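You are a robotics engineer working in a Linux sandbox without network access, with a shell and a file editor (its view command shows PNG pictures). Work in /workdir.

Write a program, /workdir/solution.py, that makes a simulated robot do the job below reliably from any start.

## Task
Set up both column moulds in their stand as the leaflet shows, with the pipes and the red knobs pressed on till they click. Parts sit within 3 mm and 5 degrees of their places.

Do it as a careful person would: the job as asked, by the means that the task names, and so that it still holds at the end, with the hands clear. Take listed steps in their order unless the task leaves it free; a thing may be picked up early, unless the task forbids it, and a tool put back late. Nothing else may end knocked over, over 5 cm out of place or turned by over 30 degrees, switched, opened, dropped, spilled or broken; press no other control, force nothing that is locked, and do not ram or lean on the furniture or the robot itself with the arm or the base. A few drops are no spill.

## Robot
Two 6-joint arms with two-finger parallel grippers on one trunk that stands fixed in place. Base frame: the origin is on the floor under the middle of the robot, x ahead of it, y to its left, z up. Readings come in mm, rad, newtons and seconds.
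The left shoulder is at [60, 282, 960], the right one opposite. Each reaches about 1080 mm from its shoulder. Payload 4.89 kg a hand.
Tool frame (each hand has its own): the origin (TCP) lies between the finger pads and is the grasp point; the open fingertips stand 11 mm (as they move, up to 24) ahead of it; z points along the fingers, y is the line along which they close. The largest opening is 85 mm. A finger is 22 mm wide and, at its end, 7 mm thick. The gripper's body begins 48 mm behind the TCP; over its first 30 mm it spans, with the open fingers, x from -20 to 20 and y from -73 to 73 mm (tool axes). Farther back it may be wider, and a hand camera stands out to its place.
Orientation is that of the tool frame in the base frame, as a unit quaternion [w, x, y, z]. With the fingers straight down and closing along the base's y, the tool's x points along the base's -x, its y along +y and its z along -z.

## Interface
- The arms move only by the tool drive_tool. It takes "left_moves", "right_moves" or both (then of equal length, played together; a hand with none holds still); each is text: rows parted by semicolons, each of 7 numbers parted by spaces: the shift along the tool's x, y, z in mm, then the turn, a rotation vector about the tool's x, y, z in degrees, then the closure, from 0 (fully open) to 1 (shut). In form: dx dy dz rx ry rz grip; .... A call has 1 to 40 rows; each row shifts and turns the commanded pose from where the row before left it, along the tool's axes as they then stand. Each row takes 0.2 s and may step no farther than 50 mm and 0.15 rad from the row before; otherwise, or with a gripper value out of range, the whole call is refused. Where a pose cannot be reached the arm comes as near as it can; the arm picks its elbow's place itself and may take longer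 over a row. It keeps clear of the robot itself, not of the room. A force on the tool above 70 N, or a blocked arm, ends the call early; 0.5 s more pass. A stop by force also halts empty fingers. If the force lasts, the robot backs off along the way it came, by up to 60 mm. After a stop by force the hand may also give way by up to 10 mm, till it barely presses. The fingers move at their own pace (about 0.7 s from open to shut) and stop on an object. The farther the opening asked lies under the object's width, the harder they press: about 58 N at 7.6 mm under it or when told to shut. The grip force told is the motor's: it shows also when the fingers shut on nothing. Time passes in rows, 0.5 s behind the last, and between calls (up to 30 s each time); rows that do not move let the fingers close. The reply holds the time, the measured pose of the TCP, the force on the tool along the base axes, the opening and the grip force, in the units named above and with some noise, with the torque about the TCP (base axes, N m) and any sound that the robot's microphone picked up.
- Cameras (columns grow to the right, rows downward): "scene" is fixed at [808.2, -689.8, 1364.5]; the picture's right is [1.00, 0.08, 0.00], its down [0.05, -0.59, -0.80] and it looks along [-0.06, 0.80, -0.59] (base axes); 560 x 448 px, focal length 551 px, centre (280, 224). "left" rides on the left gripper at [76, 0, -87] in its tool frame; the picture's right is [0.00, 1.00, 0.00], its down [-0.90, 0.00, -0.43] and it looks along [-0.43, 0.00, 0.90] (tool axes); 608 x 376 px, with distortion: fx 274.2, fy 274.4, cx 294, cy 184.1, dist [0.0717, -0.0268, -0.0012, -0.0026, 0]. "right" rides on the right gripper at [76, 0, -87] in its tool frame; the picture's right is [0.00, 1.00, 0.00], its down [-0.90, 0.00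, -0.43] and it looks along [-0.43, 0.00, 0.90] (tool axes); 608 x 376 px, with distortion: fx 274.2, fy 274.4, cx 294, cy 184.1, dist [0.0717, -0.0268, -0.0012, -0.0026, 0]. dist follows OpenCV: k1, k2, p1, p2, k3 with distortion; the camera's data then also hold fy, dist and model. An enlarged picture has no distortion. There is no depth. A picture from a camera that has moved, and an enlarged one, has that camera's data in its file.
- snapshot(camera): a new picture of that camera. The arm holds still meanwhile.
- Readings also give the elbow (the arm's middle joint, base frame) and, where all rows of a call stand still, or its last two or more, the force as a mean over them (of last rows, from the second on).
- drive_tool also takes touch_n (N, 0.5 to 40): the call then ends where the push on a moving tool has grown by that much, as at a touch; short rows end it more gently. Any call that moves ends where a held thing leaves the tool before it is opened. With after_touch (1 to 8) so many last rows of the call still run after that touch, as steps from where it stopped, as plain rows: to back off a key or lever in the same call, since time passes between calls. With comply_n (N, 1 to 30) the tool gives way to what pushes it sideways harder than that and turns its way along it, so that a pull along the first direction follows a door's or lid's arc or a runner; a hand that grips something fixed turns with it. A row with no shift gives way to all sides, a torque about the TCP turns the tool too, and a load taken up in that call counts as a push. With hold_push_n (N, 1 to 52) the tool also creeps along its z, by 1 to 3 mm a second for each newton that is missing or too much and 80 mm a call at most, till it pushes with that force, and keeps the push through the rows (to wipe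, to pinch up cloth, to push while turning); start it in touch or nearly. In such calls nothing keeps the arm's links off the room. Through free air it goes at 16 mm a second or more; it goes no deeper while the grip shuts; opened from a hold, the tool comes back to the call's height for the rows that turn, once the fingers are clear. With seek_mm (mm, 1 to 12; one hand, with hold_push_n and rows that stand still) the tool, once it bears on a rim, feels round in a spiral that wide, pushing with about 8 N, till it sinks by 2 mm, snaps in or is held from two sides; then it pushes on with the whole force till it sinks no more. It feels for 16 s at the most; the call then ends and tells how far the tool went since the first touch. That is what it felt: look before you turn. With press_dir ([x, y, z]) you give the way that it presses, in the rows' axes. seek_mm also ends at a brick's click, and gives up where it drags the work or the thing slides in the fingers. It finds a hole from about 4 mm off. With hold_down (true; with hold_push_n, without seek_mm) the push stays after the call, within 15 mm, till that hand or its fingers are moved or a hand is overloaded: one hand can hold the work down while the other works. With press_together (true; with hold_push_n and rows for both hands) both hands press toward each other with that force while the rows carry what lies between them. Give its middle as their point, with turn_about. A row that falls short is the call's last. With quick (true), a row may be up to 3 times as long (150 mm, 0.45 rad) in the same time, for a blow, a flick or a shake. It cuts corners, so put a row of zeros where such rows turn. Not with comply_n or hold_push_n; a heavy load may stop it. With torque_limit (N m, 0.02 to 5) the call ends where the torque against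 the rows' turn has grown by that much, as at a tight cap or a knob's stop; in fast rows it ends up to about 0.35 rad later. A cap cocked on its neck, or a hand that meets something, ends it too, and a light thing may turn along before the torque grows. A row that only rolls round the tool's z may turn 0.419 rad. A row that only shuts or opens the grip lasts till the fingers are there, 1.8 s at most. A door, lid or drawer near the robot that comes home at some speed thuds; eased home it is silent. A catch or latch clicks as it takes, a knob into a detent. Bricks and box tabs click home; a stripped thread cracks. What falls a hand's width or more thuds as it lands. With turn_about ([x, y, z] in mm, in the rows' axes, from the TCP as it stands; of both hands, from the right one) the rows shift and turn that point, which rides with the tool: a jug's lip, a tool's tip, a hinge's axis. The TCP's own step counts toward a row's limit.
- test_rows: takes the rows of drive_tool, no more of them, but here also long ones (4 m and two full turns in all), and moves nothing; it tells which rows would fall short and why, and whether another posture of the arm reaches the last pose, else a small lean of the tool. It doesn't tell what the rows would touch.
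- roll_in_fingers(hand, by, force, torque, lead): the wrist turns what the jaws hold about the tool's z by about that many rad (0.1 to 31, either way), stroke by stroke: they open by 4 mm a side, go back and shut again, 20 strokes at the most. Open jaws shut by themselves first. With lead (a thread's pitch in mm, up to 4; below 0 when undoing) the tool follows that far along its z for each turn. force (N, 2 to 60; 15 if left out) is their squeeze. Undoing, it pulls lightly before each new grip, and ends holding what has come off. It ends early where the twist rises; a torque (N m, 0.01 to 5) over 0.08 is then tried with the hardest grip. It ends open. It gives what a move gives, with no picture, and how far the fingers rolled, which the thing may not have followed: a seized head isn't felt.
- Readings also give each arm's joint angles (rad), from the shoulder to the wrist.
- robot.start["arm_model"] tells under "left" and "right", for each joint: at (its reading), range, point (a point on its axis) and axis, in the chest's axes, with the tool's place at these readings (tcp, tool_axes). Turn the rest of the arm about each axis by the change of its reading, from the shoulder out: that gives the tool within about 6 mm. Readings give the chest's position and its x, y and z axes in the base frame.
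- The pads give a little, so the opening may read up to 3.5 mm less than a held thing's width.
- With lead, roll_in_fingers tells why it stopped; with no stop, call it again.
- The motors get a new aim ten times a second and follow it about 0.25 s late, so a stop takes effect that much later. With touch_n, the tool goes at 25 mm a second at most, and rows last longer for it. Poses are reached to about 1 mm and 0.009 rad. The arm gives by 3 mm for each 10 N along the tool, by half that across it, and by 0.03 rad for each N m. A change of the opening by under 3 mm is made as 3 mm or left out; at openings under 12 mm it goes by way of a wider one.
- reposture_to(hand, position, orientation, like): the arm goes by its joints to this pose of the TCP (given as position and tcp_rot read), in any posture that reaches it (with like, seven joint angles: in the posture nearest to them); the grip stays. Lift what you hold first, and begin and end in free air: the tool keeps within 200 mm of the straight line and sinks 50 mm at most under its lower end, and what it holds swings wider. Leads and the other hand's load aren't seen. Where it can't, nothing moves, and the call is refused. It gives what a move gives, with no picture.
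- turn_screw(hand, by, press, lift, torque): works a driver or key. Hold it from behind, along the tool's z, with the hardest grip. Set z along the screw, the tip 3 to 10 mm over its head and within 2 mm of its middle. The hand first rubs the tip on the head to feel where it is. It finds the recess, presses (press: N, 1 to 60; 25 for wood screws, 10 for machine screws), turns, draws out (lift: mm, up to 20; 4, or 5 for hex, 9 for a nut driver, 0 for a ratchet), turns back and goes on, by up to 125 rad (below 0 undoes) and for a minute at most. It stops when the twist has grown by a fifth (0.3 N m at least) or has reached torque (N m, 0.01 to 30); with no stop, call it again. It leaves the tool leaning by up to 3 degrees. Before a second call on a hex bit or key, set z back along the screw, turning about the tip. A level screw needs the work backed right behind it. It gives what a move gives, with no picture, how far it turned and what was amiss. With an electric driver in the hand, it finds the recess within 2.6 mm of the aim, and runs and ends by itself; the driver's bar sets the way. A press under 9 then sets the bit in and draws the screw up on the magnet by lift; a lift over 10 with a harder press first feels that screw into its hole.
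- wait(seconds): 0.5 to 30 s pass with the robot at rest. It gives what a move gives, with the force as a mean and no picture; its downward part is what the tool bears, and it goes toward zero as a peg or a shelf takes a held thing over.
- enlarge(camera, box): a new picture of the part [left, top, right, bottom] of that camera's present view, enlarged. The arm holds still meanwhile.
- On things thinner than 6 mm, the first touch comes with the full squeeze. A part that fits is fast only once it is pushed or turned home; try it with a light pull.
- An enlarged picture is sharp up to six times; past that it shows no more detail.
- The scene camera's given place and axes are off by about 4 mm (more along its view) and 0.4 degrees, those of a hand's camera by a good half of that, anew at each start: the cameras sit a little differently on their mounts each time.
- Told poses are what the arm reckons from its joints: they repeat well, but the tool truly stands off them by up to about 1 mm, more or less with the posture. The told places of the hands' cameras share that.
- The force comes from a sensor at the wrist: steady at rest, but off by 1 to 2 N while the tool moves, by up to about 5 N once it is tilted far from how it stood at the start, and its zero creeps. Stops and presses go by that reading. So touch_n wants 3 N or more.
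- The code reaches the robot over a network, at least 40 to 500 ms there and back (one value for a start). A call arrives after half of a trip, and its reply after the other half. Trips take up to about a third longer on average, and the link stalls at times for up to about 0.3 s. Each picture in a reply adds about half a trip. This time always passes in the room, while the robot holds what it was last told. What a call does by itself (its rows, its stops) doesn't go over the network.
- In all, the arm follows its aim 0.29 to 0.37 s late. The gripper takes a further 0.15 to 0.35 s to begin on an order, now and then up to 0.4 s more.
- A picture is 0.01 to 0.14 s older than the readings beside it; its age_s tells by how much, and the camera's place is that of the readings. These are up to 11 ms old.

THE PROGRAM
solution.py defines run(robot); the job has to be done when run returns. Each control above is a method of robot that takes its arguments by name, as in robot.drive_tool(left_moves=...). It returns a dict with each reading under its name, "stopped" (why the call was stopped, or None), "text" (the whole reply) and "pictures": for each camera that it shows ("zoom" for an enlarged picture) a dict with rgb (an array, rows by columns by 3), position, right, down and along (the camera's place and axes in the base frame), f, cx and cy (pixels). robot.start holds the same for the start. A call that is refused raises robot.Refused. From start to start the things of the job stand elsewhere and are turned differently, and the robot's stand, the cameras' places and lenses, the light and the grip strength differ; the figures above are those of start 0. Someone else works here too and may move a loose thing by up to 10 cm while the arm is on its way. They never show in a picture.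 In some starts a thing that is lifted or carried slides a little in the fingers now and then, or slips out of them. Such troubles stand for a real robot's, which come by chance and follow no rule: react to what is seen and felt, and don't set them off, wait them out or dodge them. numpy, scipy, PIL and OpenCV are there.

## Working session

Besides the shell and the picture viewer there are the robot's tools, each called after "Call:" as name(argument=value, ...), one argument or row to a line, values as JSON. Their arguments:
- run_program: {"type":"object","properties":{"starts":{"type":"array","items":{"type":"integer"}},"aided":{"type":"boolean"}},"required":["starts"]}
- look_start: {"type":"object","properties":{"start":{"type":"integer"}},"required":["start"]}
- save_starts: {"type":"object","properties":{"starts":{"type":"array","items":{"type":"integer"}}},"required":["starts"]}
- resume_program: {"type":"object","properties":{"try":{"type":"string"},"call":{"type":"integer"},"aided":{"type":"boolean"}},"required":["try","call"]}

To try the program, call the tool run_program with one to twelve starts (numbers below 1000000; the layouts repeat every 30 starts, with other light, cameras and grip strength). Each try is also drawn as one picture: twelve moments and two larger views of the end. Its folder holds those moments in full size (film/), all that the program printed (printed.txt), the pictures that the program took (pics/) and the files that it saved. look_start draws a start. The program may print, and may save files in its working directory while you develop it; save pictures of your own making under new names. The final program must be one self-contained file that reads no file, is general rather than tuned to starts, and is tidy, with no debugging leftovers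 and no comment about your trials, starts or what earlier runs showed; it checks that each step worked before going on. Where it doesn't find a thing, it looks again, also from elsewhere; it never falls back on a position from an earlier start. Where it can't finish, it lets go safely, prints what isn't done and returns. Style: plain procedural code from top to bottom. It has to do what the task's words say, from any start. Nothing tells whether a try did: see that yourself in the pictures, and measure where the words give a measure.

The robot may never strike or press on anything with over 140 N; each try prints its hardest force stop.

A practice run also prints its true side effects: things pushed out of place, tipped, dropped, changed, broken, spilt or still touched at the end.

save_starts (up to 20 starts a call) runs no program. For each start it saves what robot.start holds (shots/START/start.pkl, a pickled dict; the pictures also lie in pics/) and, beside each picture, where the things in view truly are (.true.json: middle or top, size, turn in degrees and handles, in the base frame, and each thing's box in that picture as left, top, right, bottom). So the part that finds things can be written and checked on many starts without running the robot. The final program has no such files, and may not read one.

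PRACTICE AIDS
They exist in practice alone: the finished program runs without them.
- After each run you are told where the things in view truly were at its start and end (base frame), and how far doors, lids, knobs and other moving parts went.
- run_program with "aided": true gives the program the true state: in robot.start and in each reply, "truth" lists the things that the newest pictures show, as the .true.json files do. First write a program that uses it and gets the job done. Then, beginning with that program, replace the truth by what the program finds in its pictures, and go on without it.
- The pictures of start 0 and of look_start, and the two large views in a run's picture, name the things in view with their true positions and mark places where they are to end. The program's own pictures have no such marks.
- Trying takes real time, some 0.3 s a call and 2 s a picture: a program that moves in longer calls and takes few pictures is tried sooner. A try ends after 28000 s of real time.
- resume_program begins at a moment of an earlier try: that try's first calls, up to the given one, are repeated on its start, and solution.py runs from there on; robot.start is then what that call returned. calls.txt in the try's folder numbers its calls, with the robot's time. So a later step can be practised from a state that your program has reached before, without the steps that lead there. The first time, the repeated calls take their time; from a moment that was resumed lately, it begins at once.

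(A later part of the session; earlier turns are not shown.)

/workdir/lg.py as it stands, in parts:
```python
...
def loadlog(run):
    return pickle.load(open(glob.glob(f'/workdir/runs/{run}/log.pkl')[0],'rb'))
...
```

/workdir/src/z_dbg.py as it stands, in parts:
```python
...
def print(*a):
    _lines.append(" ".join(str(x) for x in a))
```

```bash
cd /workdir && cat src/d_plan.py src/z_dbg.py build.sh tr.py lg.py vw.py
```

```text
# ---------------------------------------------------------------- what stands where

def hole(column):
    return to_base(state["stand"], [(column - 0.5) * HOLE_APART, 0, 0])


def seat(kind, column):
    return hole(column) + SEAT[kind] * UP, np.eye(3)


def fitted(kind, column):
    """A part in a mould is kept in the stand's frame, since it moves with the stand."""
    return chained(state["stand"], state["fitted"][kind, column])


def fitted_parts(but=None):
    return [(kind, fitted(kind, column)) for kind, column in state["fitted"] if (kind, column) != but]


def lacking(kind):
    """The moulds that have no such part yet, the farther one first."""
    return [column for column in sorted((0, 1), key=lambda column: -hole(column)[0]) if (kind, column) not in state["fitted"]]


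def part_cloud(kind, slack=0.0):
    rings = []
    for low, high in zip(PROFILE[kind], PROFILE[kind][1:]):
        count = int(np.hypot(*np.subtract(high, low)) / 6) + 1
        for radius, height in np.linspace(low, high, count, endpoint=False):
            rings.append(circle(max(radius - slack, 0), int(radius * 1.2) + 1) + height * UP)
    return np.vstack(rings)


def sheet(corner, first, second, spacing):
    a, b = np.meshgrid(*(np.linspace(0, 1, int(np.linalg.norm(side) / spacing) + 2) for side in (first, second)))
    return corner + np.outer(a, first) + np.outer(b, second)


def obstacles(but=None, slack=0.0):
    """Points on all that the hand must not meet. Loose parts are made thinner by the slack."""
    clouds = [state["boards"]] + [to_base(pose, part_cloud(kind)) for kind, pose in fitted_parts()]
    clouds += [to_base(pose, part_cloud(kind, slack)) for kind in ORDER for pose in state["loose"][kind] if pose is not but]
    if state["stand"] is not None:
        x, y = np.add(STAND_HALF, 5)
        clouds.append(to_base(state["stand"], sheet([-x, -y, -1.5], [2 * x, 0, 0], [0, 2 * y, 0], 6)))
    if state["leaflet"] is not None:
        ridge = 2 * LEAFLET_HALF[0] * (turn([0, -np.radians(LEAFLET_SLOPE), 0])[:, 0]) + 6 * UP
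        half = LEAFLET_HALF[1] + 4
        for foot in (np.array([-4.0, 0, 0]), np.array([LEAFLET_DEPTH + 4, 0, 0])):
            clouds.append(to_base(state["leaflet"], sheet(foot - [0, half, 0], ridge - foot, [0, 2 * half, 0], 10)))
    return np.vstack(clouds)


def blocked(hand, pose, width, cloud, margin, held=None):
    """Whether a tool pose is out of reach, or the arm, the hand or a held (kind, pose) would meet something."""
    arm = posture(hand, pose)
    if arm is None or abs(arm[1]) > ROLL_LIMIT:
        return True
    spheres, boxes = arm[0], gripper_boxes(width)
    ends = to_base(pose, corners(boxes))
    if ends[:2, :, 2].min() < state["table"] + 1.2 or ends[4:, :, 2].min() < state["table"] + BOARD + 6:
        return True
    body = np.vstack([ends.reshape(-1, 3), spheres[:3, :3] - np.outer(spheres[:3, 3], [1, 0, 0])])
    if ((body[:, 0] < TRUNK_FRONT) & (abs(body[:, 1]) < TRUNK_HALF_WIDTH)).any():
        return True
    for *centre, radius in spheres[spheres[:, 2] - spheres[:, 3] < cloud[:, 2].max(initial=state["table"]) + 20]:
        if centre[2] - radius < state["table"] + 20 or (((cloud - centre) ** 2).sum(1) < (radius + 12) ** 2).any():
            return True
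    near = to_local(pose, cloud[((cloud - pose[0]) ** 2).sum(1) < 260 ** 2])
    at_hand = near[(abs(near[:, 0]) < 125) & (abs(near[:, 1]) < 100) & (near[:, 2] < 45)][:, None]
    room = margin + 4.0 * (np.arange(len(boxes)) > 3)[:, None]
    if ((at_hand > boxes[:, 0] - room) & (at_hand < boxes[:, 1] + room)).all(2).any():
        return True
    if held is None:
        return False
    local = to_local(held[1], near)
    return lowest(held[0], chained(pose, held[1])) < state["table"] + BOARD + margin or any(
        ((np.hypot(local[:, 0], local[:, 1]) < radius + margin) & (abs(local[:, 2] - (low + high) / 2) < (high - low) / 2 + margin)).any()
        for radius, low, high in CORES[held[0]])


# ---------------------------------------------------------------- planning

def leg_is_free(hand, a, b, width, cloud, held):
    poses = [a] + steps_between(a, b, 16.0, 0.1)
    if any(blocked(hand, pose, width, cloud, 10.0, held) for pose in poses[1:]):
        return False
    rolls = [arm[1] for pose in poses if (arm := posture(hand, pose))]
    return np.abs(np.diff(rolls)).max(initial=0) < 90


def route(hand, start, goal, width, cloud, held=None):
    """Poses that lead to a goal: straight there, or up, across as low as is free, and down."""
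    if leg_is_free(hand, start, goal, width, cloud, held):
        return [goal]
    rolls = [arm[1] for pose in (start, goal) if (arm := posture(hand, pose))] or [0.0]
    middle = np.maximum((start[0] + goal[0]) / 2, [380, -1000, 0])
    wanted = min((fingers_down(yaw) for yaw in range(0, 360, 15)),
                 key=lambda rotation: abs((posture(hand, (middle, rotation)) or (0, 999))[1] - np.mean(rolls)))
    for height in min(start[0][2], goal[0][2]) + np.array([0, 30, 60, 90, 130, 170, 220, 280, 340]):
        up, down = (at_height(pose, max(height, pose[0][2])) for pose in (start, goal))
        for via in ([], [at_height((middle, wanted), max(up[0][2], down[0][2]))]):
            path = [up] + via + [down]
            if all(leg_is_free(hand, a, b, width, cloud, held) for a, b in zip(path, path[1:])):
                return path + [goal]
    return None


def viewpoints(hand, target, distance, asides, yaw=0.0, tilt=0.0):
    """Sets of free tool poses, side by side, that look at a target about as asked; the nearest to that first."""
    cloud, ahead = obstacles(), heading_of(target - state["shoulder"][hand] * [1, 0.3, 1])
    changes = [(abs(more_yaw) / 30 + abs(more_tilt) / 12 + farther / 40, more_yaw, more_tilt, farther)
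               for more_yaw in range(-150, 181, 30) for more_tilt in (0, 13, -13, 26, -26) for farther in (0, 50, 110, 200)]
    for _, more_yaw, more_tilt, farther in sorted(changes):
        rotation = fingers_down(ahead + yaw + more_yaw, tilt + more_tilt)
        middle = target - rotation @ ((distance + farther) * AIM + CAMERA_AT)
        poses = [(middle + aside * rotation[:, 1], rotation) for aside in asides]
        if not any(blocked(hand, pose, FULL_OPENING, cloud, 15.0) for pose in poses):
            yield poses


def grasps(kind, part):
    """Ways to grip a part across its axis, as (cost, hand, tool pose, name of the hold), the best first."""
    axis, found = part[1][:, 2], []
    ends = [(part[0], axis)] + [(to_base(part, LENGTH[kind] * UP), -axis)] * (kind == "pipe")
    for foot, axis in ends:
        frame = foot, spin(heading_of(axis)) @ turn([0, np.radians(angle(axis, UP)), 0])
        for slant in range(-140, 141, 5):
            for around in range(0, 360, 15):
                rotation = frame[1] @ state["turns"][around, slant]
                lean, sideways = np.degrees(np.arccos(np.clip(-rotation[2, 2], -1, 1))), abs(rotation[2, 1])
                if lean > 56 or sideways > 0.45:
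                    continue
                cost = (lean / 25) ** 2 + (slant / 25) ** 2 + 4 * sideways + 2 * max(-rotation[2, 0], 0)
                for rank, (height, reach) in enumerate(GRIPS[kind]):
                    pose = to_base(frame, height * UP) + (reach - tip_lead(WIDTH[kind])) * rotation[:, 2], rotation
                    for hand in HANDS:
                        outward = unit(level(foot - state["shoulder"][hand]))
                        effort = apart(foot, state["shoulder"][hand]) / 150 + 0.5 * rotation[:, 0] @ outward
                        found.append((cost + 1.5 * rank + effort, hand, pose, frame, (hand, slant, rank)))
    return sorted(found, key=lambda grasp: grasp[0])


def wide_enough(hand, kind, pose, cloud, gaps):
    """The widest opening, with one of these gaps at each pad, at which the hand is free in a pose; or None."""
    if not blocked(hand, pose, WIDTH[kind], cloud, 2.0):
        for gap in gaps:
            if not blocked(hand, pose, WIDTH[kind] + 2 * gap, cloud, 2.0):
                return WIDTH[kind] + 2 * gap
    return None


def placing(hand, kind, held, goal, cloud, hover):
    """The tool's pose and opening for letting a held part go at a goal, turned about the vertical as suits."""
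    options = []
    for yaw in range(0, 360, 15):
        part = moved(kind, goal, np.array([0, 0, 0, 0, 0, np.radians(yaw)]))
        pose = chained(part, inverse(held))
        if arm := posture(hand, pose):
            options.append((abs(arm[1]) / 90 + 3 * sideways_share(hand, pose), yaw, pose))
    for gaps in ([9.0], [6.0, 4.0]):
        for _, _, pose in sorted(options, key=lambda option: option[:2]):
            width = wide_enough(hand, kind, pose, cloud, gaps)
            if width and not blocked(hand, shifted(pose, hover * UP), width, cloud, 4.0):
                yield pose, width


def sideways_share(hand, pose):
    """Near 1 where the fingers point across the arm's plane, which is where the wrist locks."""
    return float(pose[1][:, 2] @ np.cross(UP, unit(level(pose[0] - state["shoulder"][hand])))) ** 2


def hover_height(kind):
    """How far over its seat a held part waits, so that the camera sees past it to where it goes."""
    return {"cup": 110.0, "pipe": 60.0, "rod": 160.0, "lid": 150.0, "knob": 62.0}[kind]


def free_spots(kind):
    """Places on the bare mat where a part can be put down, the roomiest and handiest first."""
    spots, chosen = state["mat"], []
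    room = cKDTree(level(obstacles())).query(level(spots))[0]
    cost = 0.12 * apart(spots, 0.6 * state["stand"][0] + [160, 0, 0]) - np.minimum(room, 130) + np.maximum(330 - spots[:, 0], 0)
    for index in np.argsort(cost):
        if room[index] > max(RADIUS[kind], LENGTH[kind] / 2) + 25 and all(apart(spots[index], spot) > 90 for spot in chosen):
            chosen.append(spots[index])
    return chosen[:6]


def resting_goals(kind):
    """Sets of poses in which a part can be put down to be gripped anew: upright, lying, upside down."""
    spots, sets = free_spots(kind), []
    for tilt in {"rod": (0, 97), "pipe": (0, 90)}.get(kind, (0, 90, 180)):
        rotation = turn([0, np.radians(tilt), 0])
        goals = [(level(spot - rotation[:, 2] * LENGTH[kind] / 2), rotation) for spot in spots]
        sets.append([at_height(goal, state["table"] + 2 - lowest(kind, goal)) for goal in goals])
    return sets if spots else []


def can_be_raised(kind, part, cloud):
    """Whether a hand could come at a lying part from the side of its top, so as to stand it up."""
    pose = to_base(part, LENGTH[kind] * UP) + 30 * UP, fingers_down(heading_of(part[1][:, 2]), 45)
    return not all(blocked(hand, pose, FULL_OPENING, cloud, 12.0) for hand in HANDS)


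def put_plans(hand, kind, held, goals, hover, cloud):
    """Ways to put a held part at one of some goals with the tool level from side to side and not too slanted."""
    for goal in goals:
        lying = abs(goal[1][2, 2]) < 0.9
        for roll in range(0, 360, 15):
            rolled = goal[0], goal[1] @ spin(roll)
            rotation = rolled[1] @ held[1].T
            if abs(rotation[2, 1]) < 0.14 and -rotation[2, 2] > 0.5:
                for pose, width in placing(hand, kind, held, rolled, cloud, hover):
                    if not lying or can_be_raised(kind, chained(pose, held), cloud):
                        yield pose, width
                if not lying:
                    break


def plans(kind, part, goals, hover, slack):
    """Ways to take a part and bring it to one of some goals, the best first."""
    cloud, puts, own = obstacles(part, slack), {}, part_cloud(kind)
    for cost, hand, pose, frame, hold in grasps(kind, part):
        held = relative(pose, frame)
        if puts.get(hold, True) is None or not (width := wide_enough(hand, kind, pose, cloud, (9.0, 6.0, 4.0))):
            continue
        if any(blocked(hand, shifted(pose, -back * pose[1][:, 2]), width, cloud, 2.0) for back in (15, 30, APPROACH)):
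            continue
        if hold not in puts:
            palm, points = gripper_boxes(WIDTH[kind])[8:], to_base(held, own)[:, None]
            fouls = ((points > palm[:, 0] - 5) & (points < palm[:, 1] + 5)).all(2).any()
            puts[hold] = None if fouls else next(put_plans(hand, kind, held, goals, hover, cloud), None)
        if puts[hold]:
            yield {"cost": cost, "hand": hand, "kind": kind, "part": part, "grasp": pose, "width": width, "held": held,
                   "put": puts[hold][0], "release": puts[hold][1], "hover": hover}


# ---------------------------------------------------------------- debugging (practice only)
import pickle, time, traceback, copy
DROPS, SEED, DROP_CHANCE = 0, 0, {"cup": .45, "pipe": .45, "rod": .45, "lid": .55, "knob": .55}
LOG = {"views": [], "fits": []}
_depth = [0]


def _fmt(v):
    if isinstance(v, tuple) and len(v) == 2 and isinstance(v[1], np.ndarray) and v[1].shape == (3, 3):
        return f"<{v[0].round(1).tolist()} z{v[1][:, 2].round(2).tolist()}>".replace(", ", ",")
    if isinstance(v, np.ndarray):
        return str(v.round(1).tolist()).replace(", ", ",") if v.size < 7 else "arr"
        if "grasp" in v:
            h = v["held"]
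            return f"plan({v['hand']} {v['kind']} c{v['cost']:.1f} w{v['width']} g{_fmt(v['grasp'])} held{_fmt(h)} put{_fmt(v['put'])})"
        return f"v{v['id']}" if "id" in v else "dict"
    if isinstance(v, (list, tuple)):
        return "[" + ",".join(_fmt(x) for x in v[:6]) + "]"
    if isinstance(v, (float, np.floating)):
        return f"{v:.2f}"
    return str(v)[:70]


def _trace(name, args=True):
    f = globals()[name]

    def g(*a, **k):
        t0 = time.process_time()
        _depth[0] += 1
        try:
            r = f(*a, **k)
        finally:
            _depth[0] -= 1
        shown = ",".join(_fmt(x) for x in a) if args is True else ",".join(_fmt(a[i]) for i in args)
        print(f"{state['reading']['time']:.0f} " + " " * _depth[0] + f"{name}({shown}) -> {_fmt(r)} [{time.process_time() - t0:.0f}s]")
        return r
    globals()[name] = g


_look, _fit, _drive, _note, _run, _reaches, _merit, _route = look, fit, drive, note, run, reaches, merit, route
_quiet = [0]


def look(hand, point, radius):
    v = _look(hand, point, radius)
    v["id"] = len(LOG["views"])
    v["truth"] = _last[0].get("truth")
    LOG["views"].append({k: (x.astype(np.uint8) if k == "rgb" else x) for k, x in v.items()})
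    return v


def _snap():
    return copy.deepcopy({k: state[k] for k in ("mount", "cast", "leaflet", "table", "stand", "fitted", "loose", "shoulder", "mat", "boards", "aim") if k in state})


def fit(kind, pose, views, spread, reach, covers=()):
    r = _fit(kind, pose, views, spread, reach, covers)
    who = traceback.extract_stack(limit=2)[0].name
    if who not in ("best_attitude", "calibrate", "find_stand"):
        LOG["fits"].append(dict(who=who, kind=kind, pose=pose, views=[v["id"] for v in views], spread=spread, reach=reach, covers=covers, out=r, state=_snap()))
        m = _merit(kind, r[0], views, covers) if kind in ORDER else 0
        print(f"      #{len(LOG['fits']) - 1} {who} {kind} {_fmt(views)} at {_fmt(r[0][0])} d{_fmt(middle_of(kind, r[0]) - middle_of(kind, pose))} a{angle(r[0][1][:, 2], pose[1][:, 2]):.1f} sup {r[1]:.2f} merit {m:.2f}")
    return r


def drive(hand, path, step=42.0, **options):
    r = _drive(hand, path, step, **options)
    if r or options:
        print(f"      drive {hand} {options} at {_fmt(tool(hand)[0])} off {_fmt(tool(hand)[0] - path[-1][0])} F{state['reading'][hand + '_force']} op {opening(hand)} {str(r)[:60]}")
    return r


def reaches(hand, path):
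    r = _reaches(hand, path)
    if not r:
        print("      NOREACH", hand, _fmt(path[-1]), _last[0]["text"][:170].replace("\n", " "))
    return r


def route(hand, start, goal, width, cloud, held=None):
    r = _route(hand, start, goal, width, cloud, held)
    if r is None:
        print("      NOROUTE", hand, _fmt(start), _fmt(goal))
    return r


_last = [None]


def note(reply):
    _last[0] = reply
    if reply.get("stopped") and "changed" not in reply["stopped"] and "left the tool" not in reply["stopped"]:
        print("      STOP", reply["time"], reply["stopped"][:150])
    for line in reply["text"].split("\n"):
        if line.startswith("heard"):
            print("      ", reply["time"], line)
    return _note(reply)


_find_parts = find_parts


def find_parts(kind, views, middle, half, floors=None):
    r = _find_parts(kind, views, middle, half, floors)
    LOG.setdefault("finds", []).append(dict(floors=floors, kind=kind, views=[v["id"] for v in views], middle=middle, half=half, out=r, state=_snap()))
    return r


for _n, _a in dict(find_stand=[], find_leaflet=[], calibrate=[0], get_bearings=[], survey=True, search_table=True, refind_stand=[], is_seated=True,
                   choose=[0, 3, 4], pick=[], lose=[], carry=[], measure_held=[0], insert=[], put_down=[], give_up=[], press=True, fit_one=True, secure=[1, 2], teeters=[0], touch=[1]).items():
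    _trace(_n, _a)


class _Dropper:
    """Practice: opens the fingers at a random moment of a carry."""

    def __init__(self, robot):
        self.robot, self.count, self.left = robot, None, DROPS
        self.rng = np.random.default_rng(int(abs(robot.start["left_position"][0] * 10)) + SEED)

    def __getattr__(self, name):
        return getattr(self.robot, name)

    def drive_tool(self, **k):
        key = [a for a in k if a.endswith("_moves")][0]
        if self.count is None or not key.startswith(self.hand):
            return self.robot.drive_tool(**k)
        rows = [r.split() for r in k[key].split(";")]
        if "touch_n" in k:
            self.count = None
        if self.count is None or self.count >= len(rows) - 1:
            self.count = self.count and max(self.count - len(rows), 0)
            return self.robot.drive_tool(**k)
        shut = rows[0][-1]
        rows = rows[:self.count + 3]
        for r in rows[self.count:]:
            r[-1] = str(max(float(shut) - 0.3, 0))
        self.count = None
        self.robot.drive_tool(**{key: ";".join(" ".join(r) for r in rows)})
        self.robot.wait(seconds=0.6)
        reply = self.robot.drive_tool(**{key: "0 0 0 0 0 0 " + shut})
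        reply["stopped"] = "stopped in row 0 (test hand): the held thing left the tool (injected)"
        self.left -= 1
        return reply


_pick = pick


def pick(plan):
    r = _pick(plan)
    d = state["robot"]
    if DROPS:
        d.count = None
        if r and d.left > 0 and d.rng.random() < DROP_CHANCE.get(plan["kind"], 0):
            d.count, d.hand = int(d.rng.integers(2, 26)), plan["hand"]
            print("      INJECT", d.count)
    return r


def run(robot):
    try:
        _run(_Dropper(robot) if DROPS else robot)
    finally:
        LOG["state"] = _snap()
        pickle.dump(LOG, open("log.pkl", "wb"))
        open("trace.txt", "w").write("\n".join(_lines))
        _print(f"cpu {time.process_time():.0f}s", _lines[-1][:200], "|", " ".join(sorted({l.split("(")[0].split()[-1] + "!" for l in _lines if ("-> False" in l and "teeters" not in l) or "lose(" in l or "put_down(" in l} | {w for l in _lines for w in ("STOP", "NOREACH", "NOROUTE") if w in l})))


_lines, _print = [], print


def print(*a):
    _lines.append(" ".join(str(x) for x in a))
#!/bin/bash
# build.sh [dbg [DROPS [SEED]]]
cd /workdir
cat src/a_head.py src/b_motion.py src/c_vision.py src/d_plan.py src/e_job.py > solution.py
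[ "$1" = dbg ] && sed "s/^DROPS, SEED, DROP_CHANCE = 0, 0,/DROPS, SEED, DROP_CHANCE = ${2:-0}, ${3:-0},/" src/z_dbg.py >> solution.py
python3 -m py_compile solution.py && python3 -m pyflakes solution.py 2>/dev/null | grep -v redefinition
wc -l solution.py
# print the fit_one blocks of a trace that hold something unusual: tr.py RUN [max blocks]
import sys,re,glob
for run in sys.argv[1].split(','):
    f=glob.glob(f'/workdir/runs/{run}/trace.txt')[0]
    L=open(f).read().split('\n'); blocks=[[]]
    for l in L:
        blocks[-1].append(l)
        if re.match(r'\d+ (fit_one|get_bearings)',l): blocks.append([])
    n=0; print('=====',run)
    for b in blocks:
        t='\n'.join(b)
        if re.search(r'(?<!\]>\)) -> False|STOP|NOREACH|NOROUTE|lose\(|search_table|put_down|-> \[\]',t) or t.count("'touch_n': 4")>1:
            n+=1
            if n>int(sys.argv[2] if len(sys.argv)>2 else 99): break
            for l in b:
                if re.search(r'measure_held\(plan.*True|carry\(\) -> True|track_stand.*sup 0\.[6-9]|fit_one',l): continue
                l=l.replace("stopped in row ","r").replace(" hand): the force on the tool changed",") touch").replace(" hand): the held thing left the tool",") LEFT").replace("'touch_n': ","t").replace('-0.0,','0,').replace('0.0,','0,') if 0 else re.sub(r'stopped in row (\d+) \(\w+ hand\): the (force|held).*',r'r\1 \2',l).replace("'touch_n': ","t")
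                l=re.sub(r'(?<![\d.])-?0\.0(?!\d)','0',l); l=re.sub(r' \[\d+s\]$','',l); l=re.sub(r' +',' ',l)
                print(l[:200])
            print('--')
# helpers for logged runs
from off import *
import pickle,glob
def loadlog(run):
    return pickle.load(open(glob.glob(f'/workdir/runs/{run}/log.pkl')[0],'rb'))
def lviews(L,ids):
    return [{**L['views'][i],'rgb':L['views'][i]['rgb'].astype(np.float32)} for i in ids]
def restore(rec):
    state.update(rec['state'])
def f1(p): return f"{p[0].round(1).tolist()} {p[1][:,2].round(2).tolist()}"
# vw.py RUN ids... : montage of logged views
import sys,pickle,numpy as np
from PIL import Image,ImageDraw
L=pickle.load(open(f'/workdir/runs/{sys.argv[1]}/log.pkl','rb')); sc=float(sys.argv[2]); ids=list(map(int,sys.argv[3:]))
ims=[Image.fromarray(L['views'][i]['rgb']).resize((int(608*sc),int(376*sc)),Image.LANCZOS) for i in ids]
cols=min(len(ims),int(1300/(608*sc))); M=Image.new('RGB',(cols*ims[0].width,-(-len(ims)//cols)*ims[0].height))
for k,(i,im) in enumerate(zip(ids,ims)):
    ImageDraw.Draw(im).text((3,3),str(i),fill=(255,0,0)); M.paste(im,((k%cols)*im.width,(k//cols)*im.height))
M.save('/workdir/tmp/a.png')
```

```bash
cd /workdir && ls runs | tail -20 && python3 tr.py 019_start3 12
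```

```text
015_start5
016_start12
016_start5
016_start7
016_start8
017_start7
018_start0
018_start1
018_start11
018_start13
018_start17
018_start19
018_start2
018_start6
019_start10
019_start17
019_start19
019_start2
019_start3
019_start6
===== 019_start3
130 survey(pipe,[507.1,436.1,772.0]) -> [<[500.8,382.0,774.7] z[0.16,0.99,0]>,<[524.3,326.1,774.7] z[-0.99,0.12,0]>]
130 teeters(<[500.8,382.0,774.7] z[0.16,0.99,0]>) -> True
130 choose(pipe,30.00,0.00) -> plan(left pipe c9.4 w68.0 g<[514.4,465.8,779.9] z[-0.11,-0.7,-0.71]> held<[56.6,0,63.6] z[-0.71,0,-0.71]> put<[674.0,331.7,827.0] z[0.71,0,-0.71]>)
 #0 pick pipe [v30] at [501.0,382.4,774.3] d[0.2,0.4,-0.7] a0.3 sup 0.75 merit 0.79
 drive left {t6} at [513.7,466.9,780.7] off [-0.9,0.7,0.8] F[0.5, 2.4, -0.3] op 68.0 None
145 pick() -> True
 drive left {t4} at [674.3,331.9,826.5] off [0.3,0.2,9.5] F[0.1, 0.5, 1.9] op 49.2 r25 force
160 put_down() -> None
167 survey(pipe,[467.2,332.9,772.6]) -> [<[524.1,326.1,775.0] z[-0.99,0.12,0]>]
167 teeters(<[524.1,326.1,775.0] z[-0.99,0.12,0]>) -> False
174 survey(cup,[379.4,396.2,762.4]) -> [<[382.2,397.2,750.3] z[0,0,1.0]>]
174 choose(cup,110.00,0.00) -> plan(left cup c1.7 w76.0 g<[382.2,397.2,784.3] z[0,0,-1.0]> held<[0,0,34.1] z[0,0,-1.0]> put<[560.7,37.7,782.1] z[0,0,-1.0]>)
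 #1 pick cup [v39] at [382.3,397.4,749.8] d[0.1,0.2,-0.5] a0 sup 0.62 merit 0.87
 drive left {t6} at [382.5,397.1,784.5] off [0.2,-0.3,0.2] F[-0.2, -0.3, 0.1] op 76.0 None
190 pick() -> True
 INJECT 19
 #2 measure_held cup [v42] at [560.6,37.9,856.6] d[-0.2,0.4,-0.6] a0.2 sup 0.70 merit 0.78
 drive left {} at [561.4,36.9,891.8] off [0.4,-0.5,81.7] F[-0.1, 0.3, -0.6] op 49.6 r0 held
202 insert() -> False
205 lose() -> <[560.1,37.7,740.0] z[0,0,1.0]>
 #5 is_seated cup [v44,v46] at [561.5,37.9,748.8] d[0.8,0.5,0.8] a0.3 sup 0.77 merit 0.92
211 is_seated(left,cup,1) -> True
 #7 is_seated cup [v48,v50] at [561.5,37.9,748.8] d[0.8,0.5,1.0] a0.3 sup 0.77 merit 0.92
217 is_seated(left,cup,1) -> True
217 secure(cup,1) -> None
--
269 survey(pipe,[680.1,331.9,796.5]) -> [<[680.5,332.1,740.2] z[0,0,1.0]>]
269 choose(pipe,60.00,0.00) -> plan(left pipe c3.7 w68.0 g<[680.4,332.0,827.3] z[0,0,-1.0]> held<[0,0,87.1] z[0,0,-1.0]> put<[560.6,37.5,838.9] z[0,0,-1.0]>)
 #13 pick pipe [v67] at [680.3,331.9,740.3] d[-0.2,-0.1,0.1] a0.1 sup 0.69 merit 0.66
 drive left {t6} at [679.5,331.8,826.7] off [-0.7,0,-0.6] F[0.2, -0.4, 0.4] op 68.0 None
283 pick() -> True
 #14 measure_held pipe [v70] at [560.6,37.7,812.8] d[0.5,-0.2,1.0] a1.0 sup 0.56 merit 0.57
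 #16 track_part cup [v69] at [561.4,38.0,748.8] d[-0.1,-0.2,0] a0.1 sup 0.82 merit 0.95
 drive left {} at [560.3,38.5,869.9] off [0.4,-0.5,6.5] F[-0.9, 0.2, 14.6] op 49.2 fell short
 drive left {} at [560.9,38.7,869.6] off [1.0,-0.3,6.2] F[-0.9, 1.2, 28.1] op 49.2 fell short
 drive left {} at [561.6,38.6,869.1] off [1.7,-0.4,5.7] F[0, 0.4, 39.1] op 49.2 fell short
 296.1 heard: snap
 drive left {t4} at [561.1,38.6,868.4] off [1.2,-0.4,34.0] F[0.9, -0.8, 2.6] op 49.2 r3 force
 drive left {} at [560.2,39.0,898.7] off [-0.9,0.4,-0.2] F[0.1, -0.3, -1.0] op 49.2 fell short
 #17 measure_held pipe [v73] at [558.8,39.2,809.8] d[-0.2,-0.1,-3.1] a2.3 sup 0.65 merit 0.67
 #19 track_part cup [v72] at [561.2,38.9,748.8] d[-0.2,1.0,0] a0.4 sup 0.48 merit 0.59
 drive left {t4} at [559.1,40.3,868.3] off [0.4,-0.6,30.9] F[0.5, -2.3, 1.4] op 49.2 r3 force
 #20 measure_held pipe [v76] at [556.9,40.7,809.6] d[-0.7,1.0,-0.3] a0.8 sup 0.69 merit 0.73
 #22 track_part cup [v75] at [561.7,40.5,748.9] d[0.9,1.5,0] a0.1 sup 0.41 merit 0.47
 drive left {t4} at [559.9,40.9,868.3] off [-0.6,0,30.5] F[-1.6, -3.6, 2.3] op 49.2 r3 force
 #23 measure_held pipe [v79] at [558.2,42.3,810.0] d[-0.4,-0.1,0] a0.5 sup 0.63 merit 0.67
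 #25 track_part cup [v78] at [562.3,42.7,748.7] d[0.2,2.3,0] a0.5 sup 0.43 merit 0.50
 drive left {} at [559.7,45.4,879.7] off [0.6,0.6,3.0] F[0, -1.3, 6.8] op 49.2 fell short
 drive left {} at [560.5,44.1,878.9] off [1.4,-0.7,12.2] F[-2.9, -0.7, 33.6] op 49.2 fell short
 drive left {} at [560.3,43.7,872.3] off [1.2,-1.1,5.6] F[-1.8, -4.2, 44.7] op 49.2 fell short
 drive left {} at [559.9,43.2,871.6] off [0.8,-1.6,4.9] F[-0.6, -6.3, 53.9] op 49.6 fell short
 drive left {t4} at [560.9,45.4,867.9] off [1.8,0.6,30.2] F[-0.4, -0.3, 0.5] op 49.2 r3 force
 #26 measure_held pipe [v82] at [556.8,41.4,814.4] d[0.1,0.2,3.9] a1.3 sup 0.72 merit 0.74
 #28 track_part cup [v81] at [562.7,41.5,748.8] d[0.4,-1.1,0] a0.3 sup 0.40 merit 0.44
 drive left {} at [561.6,43.8,868.2] off [0.1,-0.8,5.4] F[-1.7, -0.4, 11.2] op 49.2 fell short
 drive left {} at [561.7,43.7,868.1] off [0.2,-0.9,5.3] F[-2.7, -0.8, 22.2] op 49.2 fell short
 drive left {} at [562.3,44.6,868.2] off [0.8,0,5.4] F[-4.3, -2.1, 33.2] op 49.2 fell short
 drive left {t4} at [562.9,44.9,868.2] off [1.4,0.3,34.4] F[-0.1, -1.1, 2.6] op 49.2 r3 force
 #29 measure_held pipe [v85] at [555.8,41.9,819.2] d[0.6,-0.2,5.0] a0.3 sup 0.69 merit 0.71
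 #31 track_part cup [v84] at [562.9,41.9,748.7] d[0,0.5,0] a0.5 sup 0.39 merit 0.45
 drive left {t4} at [560.0,42.2,857.0] off [0,-0.2,28.3] F[-1.7, -3.3, 0.2] op 49.2 r4 force
356 insert() -> False
 drive left {t4} at [337.4,194.0,848.6] off [0.8,1.5,36.5] F[0.7, 0.2, 0.4] op 49.2 r5 force
364 put_down() -> None
364 give_up() -> None
371 find_stand() -> <[508.8,31.8,760.5] z[0,0,1.0]>
371 refind_stand() -> True
--
378 survey(pipe,[339.9,193.6,823.5]) -> []
384 survey(pipe,[470.2,332.6,774.3]) -> [<[524.8,326.1,774.9] z[-0.99,0.12,-0.01]>]
384 choose(pipe,60.00,0.00) -> plan(left pipe c8.5 w68.0 g<[499.9,329.1,779.7] z[-0.69,0.08,-0.72]> held<[56.6,0,63.6] z[-0.71,0,-0.71]> put<[557.9,41.8,836.6] z[0.35,-0.61,-0.71]>)
 #32 pick pipe [v96] at [524.5,326.0,775.0] d[-0.3,-0.2,-0.1] a0.2 sup 0.71 merit 0.79
 drive left {t6} at [499.6,329.4,780.1] off [0,0.4,0.4] F[1.2, 0.5, 0] op 68.0 None
399 pick() -> True
 INJECT 23
 #33 measure_held pipe [v99] at [559.9,37.3,812.5] d[0.2,0.3,1.2] a0.7 sup 0.83 merit 0.56
 #35 track_part cup [v98] at [562.1,42.1,748.7] d[-0.6,0,-0.1] a0.1 sup 0.25 merit 0.14
 drive left {} at [558.5,47.2,871.2] off [-0.9,-0.2,-0.3] F[0.3, 1.2, 0.9] op 49.2 r0 held
 drive left {} at [558.5,47.4,871.0] off [-0.9,0,9.5] F[-3.9, -0.3, 23.4] op 49.2 fell short
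 drive left {} at [558.6,47.0,868.6] off [-0.8,-0.4,7.1] F[-5.6, 1.3, 39.4] op 48.8 fell short
 drive left {t4} at [559.5,47.0,861.7] off [0.1,-0.4,29.2] F[-1.1, 2.1, 4.1] op 48.8 r2 force
 #36 measure_held pipe [v102] at [560.5,37.2,808.8] d[-0.5,-0.4,-3.0] a0.2 sup 0.68 merit 0.47
 #38 track_part cup [v101] at [559.6,40.4,748.8] d[-2.7,-1.5,0] a0.1 sup 0.36 merit 0.39
 drive left {t4} at [559.8,47.8,861.4] off [0.3,0,25.9] F[0.3, 1.5, 1.3] op 48.8 r4 force
 #39 measure_held pipe [v105] at [560.5,37.6,806.2] d[0.4,0.4,-3.5] a0 sup 0.72 merit 0.48
 #41 track_part cup [v104] at [562.7,41.5,748.9] d[0,-0.3,0] a0.1 sup 0.30 merit 0.20
 drive left {t4} at [560.1,46.2,861.7] off [0.1,-0.1,22.6] F[0.5, 1.7, 1.2] op 48.8 r7 force
 #42 measure_held pipe [v108] at [560.3,37.6,802.3] d[-0.3,-0.1,-4.0] a0.1 sup 0.72 merit 0.54
 #44 track_part cup [v107] at [561.1,40.8,748.8] d[-1.5,-0.9,0] a0 sup 0.36 merit 0.35
 drive left {t4} at [559.5,48.2,861.6] off [0.5,-0.2,18.6] F[0.9, 0.9, 1.1] op 48.8 r10 force
 #45 measure_held pipe [v111] at [560.1,37.7,799.3] d[0.1,0,-2.9] a0.1 sup 0.69 merit 0.49
 #47 track_part cup [v110] at [562.6,41.5,748.8] d[-0.3,-0.1,0] a0.1 sup 0.34 merit 0.25
 drive left {t4} at [560.8,47.5,861.6] off [0.1,-0.3,15.7] F[1.1, 1.3, 0.7] op 48.8 r12 force
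 #48 measure_held pipe [v114] at [560.7,38.3,794.8] d[-0.2,0,-4.4] a0.3 sup 0.76 merit 0.53
 #50 track_part cup [v113] at [560.1,40.2,748.8] d[-2.7,-1.7,0] a0.4 sup 0.40 merit 0.48
 drive left {t4} at [555.7,45.2,861.6] off [-0.1,-0.2,11.4] F[0.8, 1.4, 0.5] op 48.8 r15 force
469 insert() -> True
 drive left {t5} at [560.4,40.7,880.4] off [0.6,0,6.2] F[0.1, -0.4, 0.4] op 41.2 r20 force
480 touch([559.8,40.7,861.7]) -> left
 STOP 486.3 r6 force
 drive left {} at [561.1,40.7,914.8] off [0,3.7,-21.9] F[0.4, 0.2, -0.4] op 40.8 fell short
497 press(left,pipe,1,[15,24,32,39,45,51]) -> None
 #52 is_seated pipe [v116,v118] at [558.1,36.1,748.5] d[-2.5,-1.2,-3.3] a0.1 sup 0.74 merit 0.87
 #54 is_seated pipe [v120,v122] at [557.9,36.5,748.3] d[-2.4,-1.1,-3.3] a0.1 sup 0.68 merit 0.82
 #56 is_seated pipe [v124,v126] at [558.1,36.5,748.5] d[-2.1,-1.3,-3.1] a0 sup 0.79 merit 0.97
520 is_seated(left,pipe,1) -> False
 drive left {t5} at [560.3,40.7,880.3] off [1.0,0.3,6.2] F[0, -0.3, 0.4] op 41.2 r20 force
531 touch([559.3,40.4,861.6]) -> left
 drive left {} at [559.6,40.7,914.8] off [1.7,2.7,-21.8] F[0.4, -0.5, -0.2] op 42.0 fell short
550 press(left,pipe,1,[15,24,32,39,45,51]) -> None
 #58 is_seated pipe [v128,v130] at [559.2,35.9,748.1] d[-1.5,-1.4,-3.5] a0.2 sup 0.72 merit 0.85
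 #60 is_seated pipe [v132,v134] at [559.2,35.8,748.6] d[-1.2,-1.6,-3.0] a0.2 sup 0.68 merit 0.81
564 is_seated(left,pipe,1) -> True
564 secure(pipe,1) -> None
--
570 survey(pipe,[339.9,193.6,823.5]) -> []
716 search_table(pipe) -> True
--
723 survey(pipe,[584.4,-436.2,802.4]) -> []
785 search_table(pipe) -> True
--
792 survey(pipe,[1042.2,-45.5,767.5]) -> []
822 search_table(pipe) -> True
--
828 survey(pipe,[1043.5,-242.0,764.6]) -> []
996 search_table(pipe) -> False
--
```

```bash
cd /workdir && python3 vw.py 019_start3 0.7 67 68 69 70 71 73 && python3 - <<'E'
from lg import *
L=loadlog('019_start3')
for i in (67,68,69,70,71,73,99):
    v=L['views'][i]; print(i, v['tool'][0].round(1), [(t['name'],t.get('middle') or t.get('top')) for t in (v['truth'] or []) if 'pipe' in t['name'] or 'cup' in t['name']] if v['truth'] else None)
E
```

```text
67 [680.5 331.9 871.8] [('end cup', None), ('end cup', None), ('column pipe', None), ('column pipe', None), ('pipe board', None)]
68 [560.4  37.2 898.5] [('end cup', None), ('end cup', None), ('column pipe', None), ('column pipe', None), ('pipe board', None)]
69 [560.4  37.2 898.5] [('end cup', None), ('end cup', None), ('column pipe', None), ('column pipe', None), ('pipe board', None)]
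70 [560.4  37.2 898.5] [('end cup', None), ('end cup', None), ('column pipe', None), ('column pipe', None), ('pipe board', None)]
71 [559.8  37.3 898.5] [('end cup', None), ('end cup', None), ('column pipe', None), ('column pipe', None), ('pipe board', None)]
73 [559.8  37.3 898.5] [('end cup', None), ('end cup', None), ('column pipe', None), ('column pipe', None), ('pipe board', None)]
99 [557.2  41.3 896.3] [('end cup', None), ('end cup', None), ('column pipe', None), ('column pipe', None), ('pipe board', None)]
```

View /workdir/tmp/a.png

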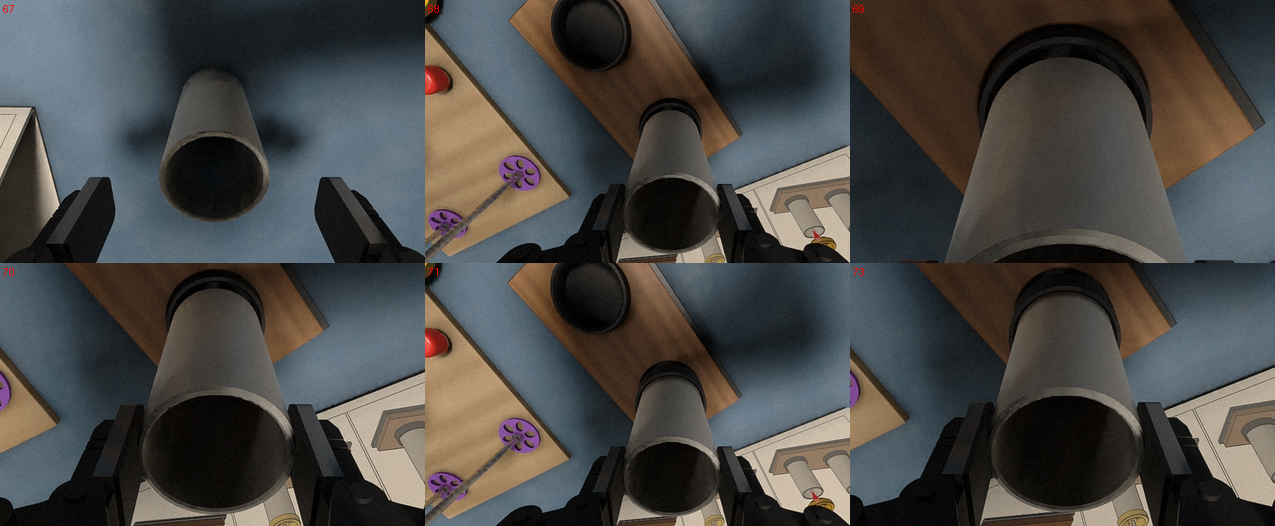

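```bash
cd /workdir && python3 - <<'E'
from lg import *
L=loadlog('019_start3')
print(L['views'][68]['truth'][0])
for i in (67,68,70,71,73,99):
    v=L['views'][i]; print(i, v['tool'][0].round(1), [(t['name'],[t[k] for k in t if k in('middle','top','position','middle_mm')]) for t in (v['truth'] or []) if 'n pipe' in t['name'] or 'cup' in t['name']] if v['truth'] else None)
E
python3 tr.py 019_start2 4
```

```text
{'name': 'column stand', 'centre': [509.0, 31.0, 750.0], 'size': [210.0, 110.0, 20.0], 'yaw': 7.0, 'tilt': 0, 'foot_top_z': [740.0, 760.0]}
67 [680.5 331.9 871.8] [('end cup', []), ('end cup', []), ('column pipe', []), ('column pipe', [])]
68 [560.4  37.2 898.5] [('end cup', []), ('end cup', []), ('column pipe', []), ('column pipe', [])]
70 [560.4  37.2 898.5] [('end cup', []), ('end cup', []), ('column pipe', []), ('column pipe', [])]
71 [559.8  37.3 898.5] [('end cup', []), ('end cup', []), ('column pipe', []), ('column pipe', [])]
73 [559.8  37.3 898.5] [('end cup', []), ('end cup', []), ('column pipe', []), ('column pipe', [])]
99 [557.2  41.3 896.3] [('end cup', []), ('end cup', []), ('column pipe', []), ('column pipe', [])]
===== 019_start2
132 survey(pipe,[642.4,379.3,776.6]) -> [<[659.3,324.7,773.1] z[-0.29,0.96,0]>,<[693.8,376.0,773.6] z[0.07,1.0,0]>]
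132 teeters(<[659.3,324.7,773.1] z[-0.29,0.96,0]>) -> False
138 survey(pipe,[699.5,440.4,766.3]) -> [<[693.8,376.3,772.8] z[0.07,1.0,0.01]>,<[659.2,324.6,773.0] z[-0.28,0.96,0]>]
138 teeters(<[693.8,376.3,772.8] z[0.07,1.0,0.01]>) -> True
138 choose(pipe,30.00,0.00) -> plan(left pipe c10.7 w68.0 g<[699.4,461.0,778.4] z[-0.05,-0.7,-0.71]> held<[56.6,0,63.6] z[-0.71,0,-0.71]> put<[449.8,215.6,826.9] z[0.61,0.35,-0.71]>)
 #0 pick pipe [v34] at [693.0,376.5,773.5] d[-0.8,0.2,0.4] a0.3 sup 0.79 merit 0.81
 drive left {t6} at [698.4,460.3,778.1] off [-0.2,-1.0,-0.3] F[0.4, 0.4, 1.0] op 68.4 None
154 pick() -> True
 drive left {} at [698.6,460.6,907.4] off [248.8,245.0,50.5] F[0.2, 0.1, 0.7] op 40.8 r5 held
155 carry() -> False
159 lose() -> <[696.7,431.6,739.9] z[0,0,1.0]>
159 give_up() -> <[696.7,431.6,739.9] z[0,0,1.0]>
166 survey(cup,[548.4,412.1,765.3]) -> [<[549.7,410.5,750.0] z[0,0,1.0]>,<[571.8,326.9,749.6] z[0,0,1.0]>]
166 choose(cup,110.00,0.00) -> plan(left cup c2.8 w76.0 g<[549.6,410.4,784.1] z[0,0,-1.0]> held<[0,0,34.1] z[0,0,-1.0]> put<[676.1,46.2,782.0] z[0,0,-1.0]>)
 #1 pick cup [v39] at [549.9,409.9,749.4] d[0.2,-0.5,-0.6] a0.1 sup 0.63 merit 0.87
 drive left {t6} at [549.8,409.7,784.3] off [0,-0.2,0.2] F[-0.4, 0.2, 0.3] op 76.4 None
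182 pick() -> True
 INJECT 9
 drive left {} at [650.5,119.2,882.7] off [-25.6,73.0,-9.3] F[-0.1, 0.3, 0] op 48.9 r0 held
188 carry() -> False
188 insert() -> False
191 lose() -> <[650.5,119.1,739.9] z[0,0,1.0]>
 #3 is_seated cup [v41,v43] at [675.9,45.6,739.6] d[-0.5,-1.1,-8.1] a3.0 sup 0.31 merit 0.36
 #5 is_seated cup [v45,v47] at [677.1,47.7,741.0] d[0.1,0.2,-6.7] a6.1 sup 0.30 merit 0.32
 #7 is_seated cup [v49,v51] at [676.4,45.0,752.7] d[1.1,-0.6,5.1] a2.8 sup 0.22 merit 0.32
212 is_seated(left,cup,1) -> False
--
219 survey(cup,[571.8,326.9,762.1]) -> [<[571.7,327.0,749.8] z[0,0,1.0]>,<[629.3,192.2,740.4] z[0,0,1.0]>]
219 choose(cup,110.00,0.00) -> plan(left cup c3.0 w66.0 g<[571.6,327.0,783.9] z[0,0,-1.0]> held<[0,0,34.1] z[0,0,-1.0]> put<[675.5,46.2,781.6] z[0,0,-1.0]>)
 #8 pick cup [v56] at [572.0,326.8,749.4] d[0.3,-0.2,-0.4] a0.1 sup 0.68 merit 0.88
 drive left {t6} at [571.9,326.7,783.9] off [-0.1,-0.1,0] F[-0.2, -0.1, 1.2] op 66.3 None
234 pick() -> True
 INJECT 2
 drive left {} at [585.0,291.9,849.5] off [-90.5,245.7,-42.1] F[-0.9, -0.4, 0.3] op 48.9 r0 held
240 carry() -> False
240 insert() -> False
243 lose() -> <[585.1,291.9,739.9] z[0,0,1.0]>
--
250 survey(cup,[585.1,291.9,752.4]) -> [<[573.1,332.9,749.7] z[0,0,1.0]>,<[629.4,192.3,740.2] z[0,0,1.0]>]
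258 survey(cup,[573.1,332.8,762.2]) -> [<[573.2,332.7,749.7] z[0,0,1.0]>,<[629.3,192.1,740.5] z[0,0,1.0]>]
258 choose(cup,110.00,0.00) -> plan(left cup c3.0 w76.0 g<[573.1,332.7,783.7] z[0,0,-1.0]> held<[0,0,34.1] z[0,0,-1.0]> put<[675.5,46.2,781.6] z[0,0,-1.0]>)
 #9 pick cup [v65] at [573.5,332.7,749.3] d[0.3,-0.1,-0.3] a0.1 sup 0.69 merit 0.88
 drive left {t6} at [573.9,333.0,783.6] off [0.5,0.4,-0.1] F[-0.3, -0.6, 0.7] op 76.4 None
273 pick() -> True
 INJECT 4
 drive left {} at [611.6,225.2,861.9] off [-63.9,179.0,-29.7] F[-0.2, 0.3, -0.6] op 49.1 r0 held
279 carry() -> False
279 insert() -> False
282 lose() -> <[611.1,225.4,739.9] z[0,0,1.0]>
--
384 survey(pipe,[696.7,431.6,794.9]) -> []
390 survey(pipe,[621.8,371.2,773.8]) -> [<[637.2,318.2,773.1] z[-0.28,0.96,0]>]
390 choose(pipe,60.00,0.00) -> plan(left pipe c10.0 w68.0 g<[630.1,342.1,778.2] z[-0.2,0.68,-0.71]> held<[56.6,0,63.6] z[-0.71,0,-0.71]> put<[672.1,48.6,836.2] z[0.61,-0.35,-0.71]>)
 #20 pick pipe [v102] at [637.1,317.6,773.4] d[-0.1,-0.6,0.5] a0.2 sup 0.68 merit 0.74
 drive left {t6} at [629.5,341.7,777.9] off [-0.6,0.2,-0.3] F[-1.1, -0.4, 1.0] op 68.4 None
406 pick() -> True
 INJECT 23
 #21 measure_held pipe [v105] at [675.7,46.7,811.1] d[-1.2,0.4,-0.1] a0.4 sup 0.86 merit 0.65
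 #23 track_part cup [v104] at [675.8,46.5,748.4] d[-0.6,0,-0.2] a0.1 sup 0.78 merit 1.05
 drive left {} at [673.4,48.1,871.6] off [0.3,-0.2,-0.6] F[1.0, 0.4, 1.0] op 49.9 r0 held
 drive left {} at [673.0,48.2,871.2] off [-0.1,-0.1,9.0] F[0.2, 0.3, 18.4] op 49.9 fell short
 drive left {} at [673.6,48.7,869.7] off [0.5,0.4,7.5] F[0.7, 0.7, 32.7] op 49.9 fell short
 420.8 heard: snap
 drive left {t4} at [673.9,48.6,865.3] off [0.8,0.3,32.1] F[-1.0, -0.2, 4.0] op 49.9 r3 force
 #24 measure_held pipe [v108] at [675.6,45.4,805.4] d[0.5,-0.6,-5.5] a1.0 sup 0.78 merit 0.60
 #26 track_part cup [v107] at [675.2,47.3,748.6] d[-0.6,0.7,0] a0.1 sup 0.26 merit 0.34
 drive left {t4} at [671.5,48.9,865.4] off [-0.5,0,26.7] F[1.0, 0.8, 1.0] op 49.9 r5 force
 #27 measure_held pipe [v111] at [674.8,45.9,805.0] d[0,0.2,-0.8] a0.2 sup 0.81 merit 0.62
 #29 track_part cup [v110] at [675.6,46.7,748.6] d[-0.3,0,0] a0.2 sup 0.27 merit 0.38
 drive left {t4} at [673.4,48.2,865.2] off [0.2,0.1,25.6] F[0.5, 0.4, 1.8] op 49.9 r6 force
 #30 measure_held pipe [v114] at [674.8,45.7,804.4] d[-0.4,0.1,-0.4] a0.7 sup 0.80 merit 0.64
 #32 track_part cup [v113] at [675.2,46.8,748.7] d[-0.4,0.2,0.1] a0.1 sup 0.27 merit 0.38
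 drive left {t4} at [671.3,48.9,865.5] off [0.4,-0.5,25.5] F[0.3, 0.7, 1.5] op 49.9 r6 force
 #33 measure_held pipe [v117] at [673.3,46.0,804.8] d[-0.4,-0.2,0.6] a0.1 sup 0.81 merit 0.64
 #35 track_part cup [v116] at [673.4,46.8,748.6] d[-1.4,0.2,-0.1] a0.1 sup 0.29 merit 0.43
 drive left {t4} at [671.9,49.7,865.5] off [-0.3,-0.4,26.1] F[1.1, 0.2, 1.7] op 49.9 r5 force
 #36 measure_held pipe [v120] at [675.0,46.7,805.8] d[0.4,0.1,0.2] a0.2 sup 0.81 merit 0.62
 #38 track_part cup [v119] at [675.3,47.1,748.7] d[-0.2,0.5,0] a0.2 sup 0.30 merit 0.42
 drive left {t4} at [671.6,48.4,865.4] off [0.3,0.6,26.2] F[0.9, 0.1, 1.6] op 49.9 r5 force
470 insert() -> False
 drive left {t4} at [440.2,204.8,857.7] off [-0.1,-1.3,35.1] F[0.2, 1.1, 1.4] op 49.9 r7 force
478 put_down() -> None
478 give_up() -> None
486 find_stand() -> <[624.5,47.9,758.2] z[0,0,1.0]>
486 refind_stand() -> True
--
```

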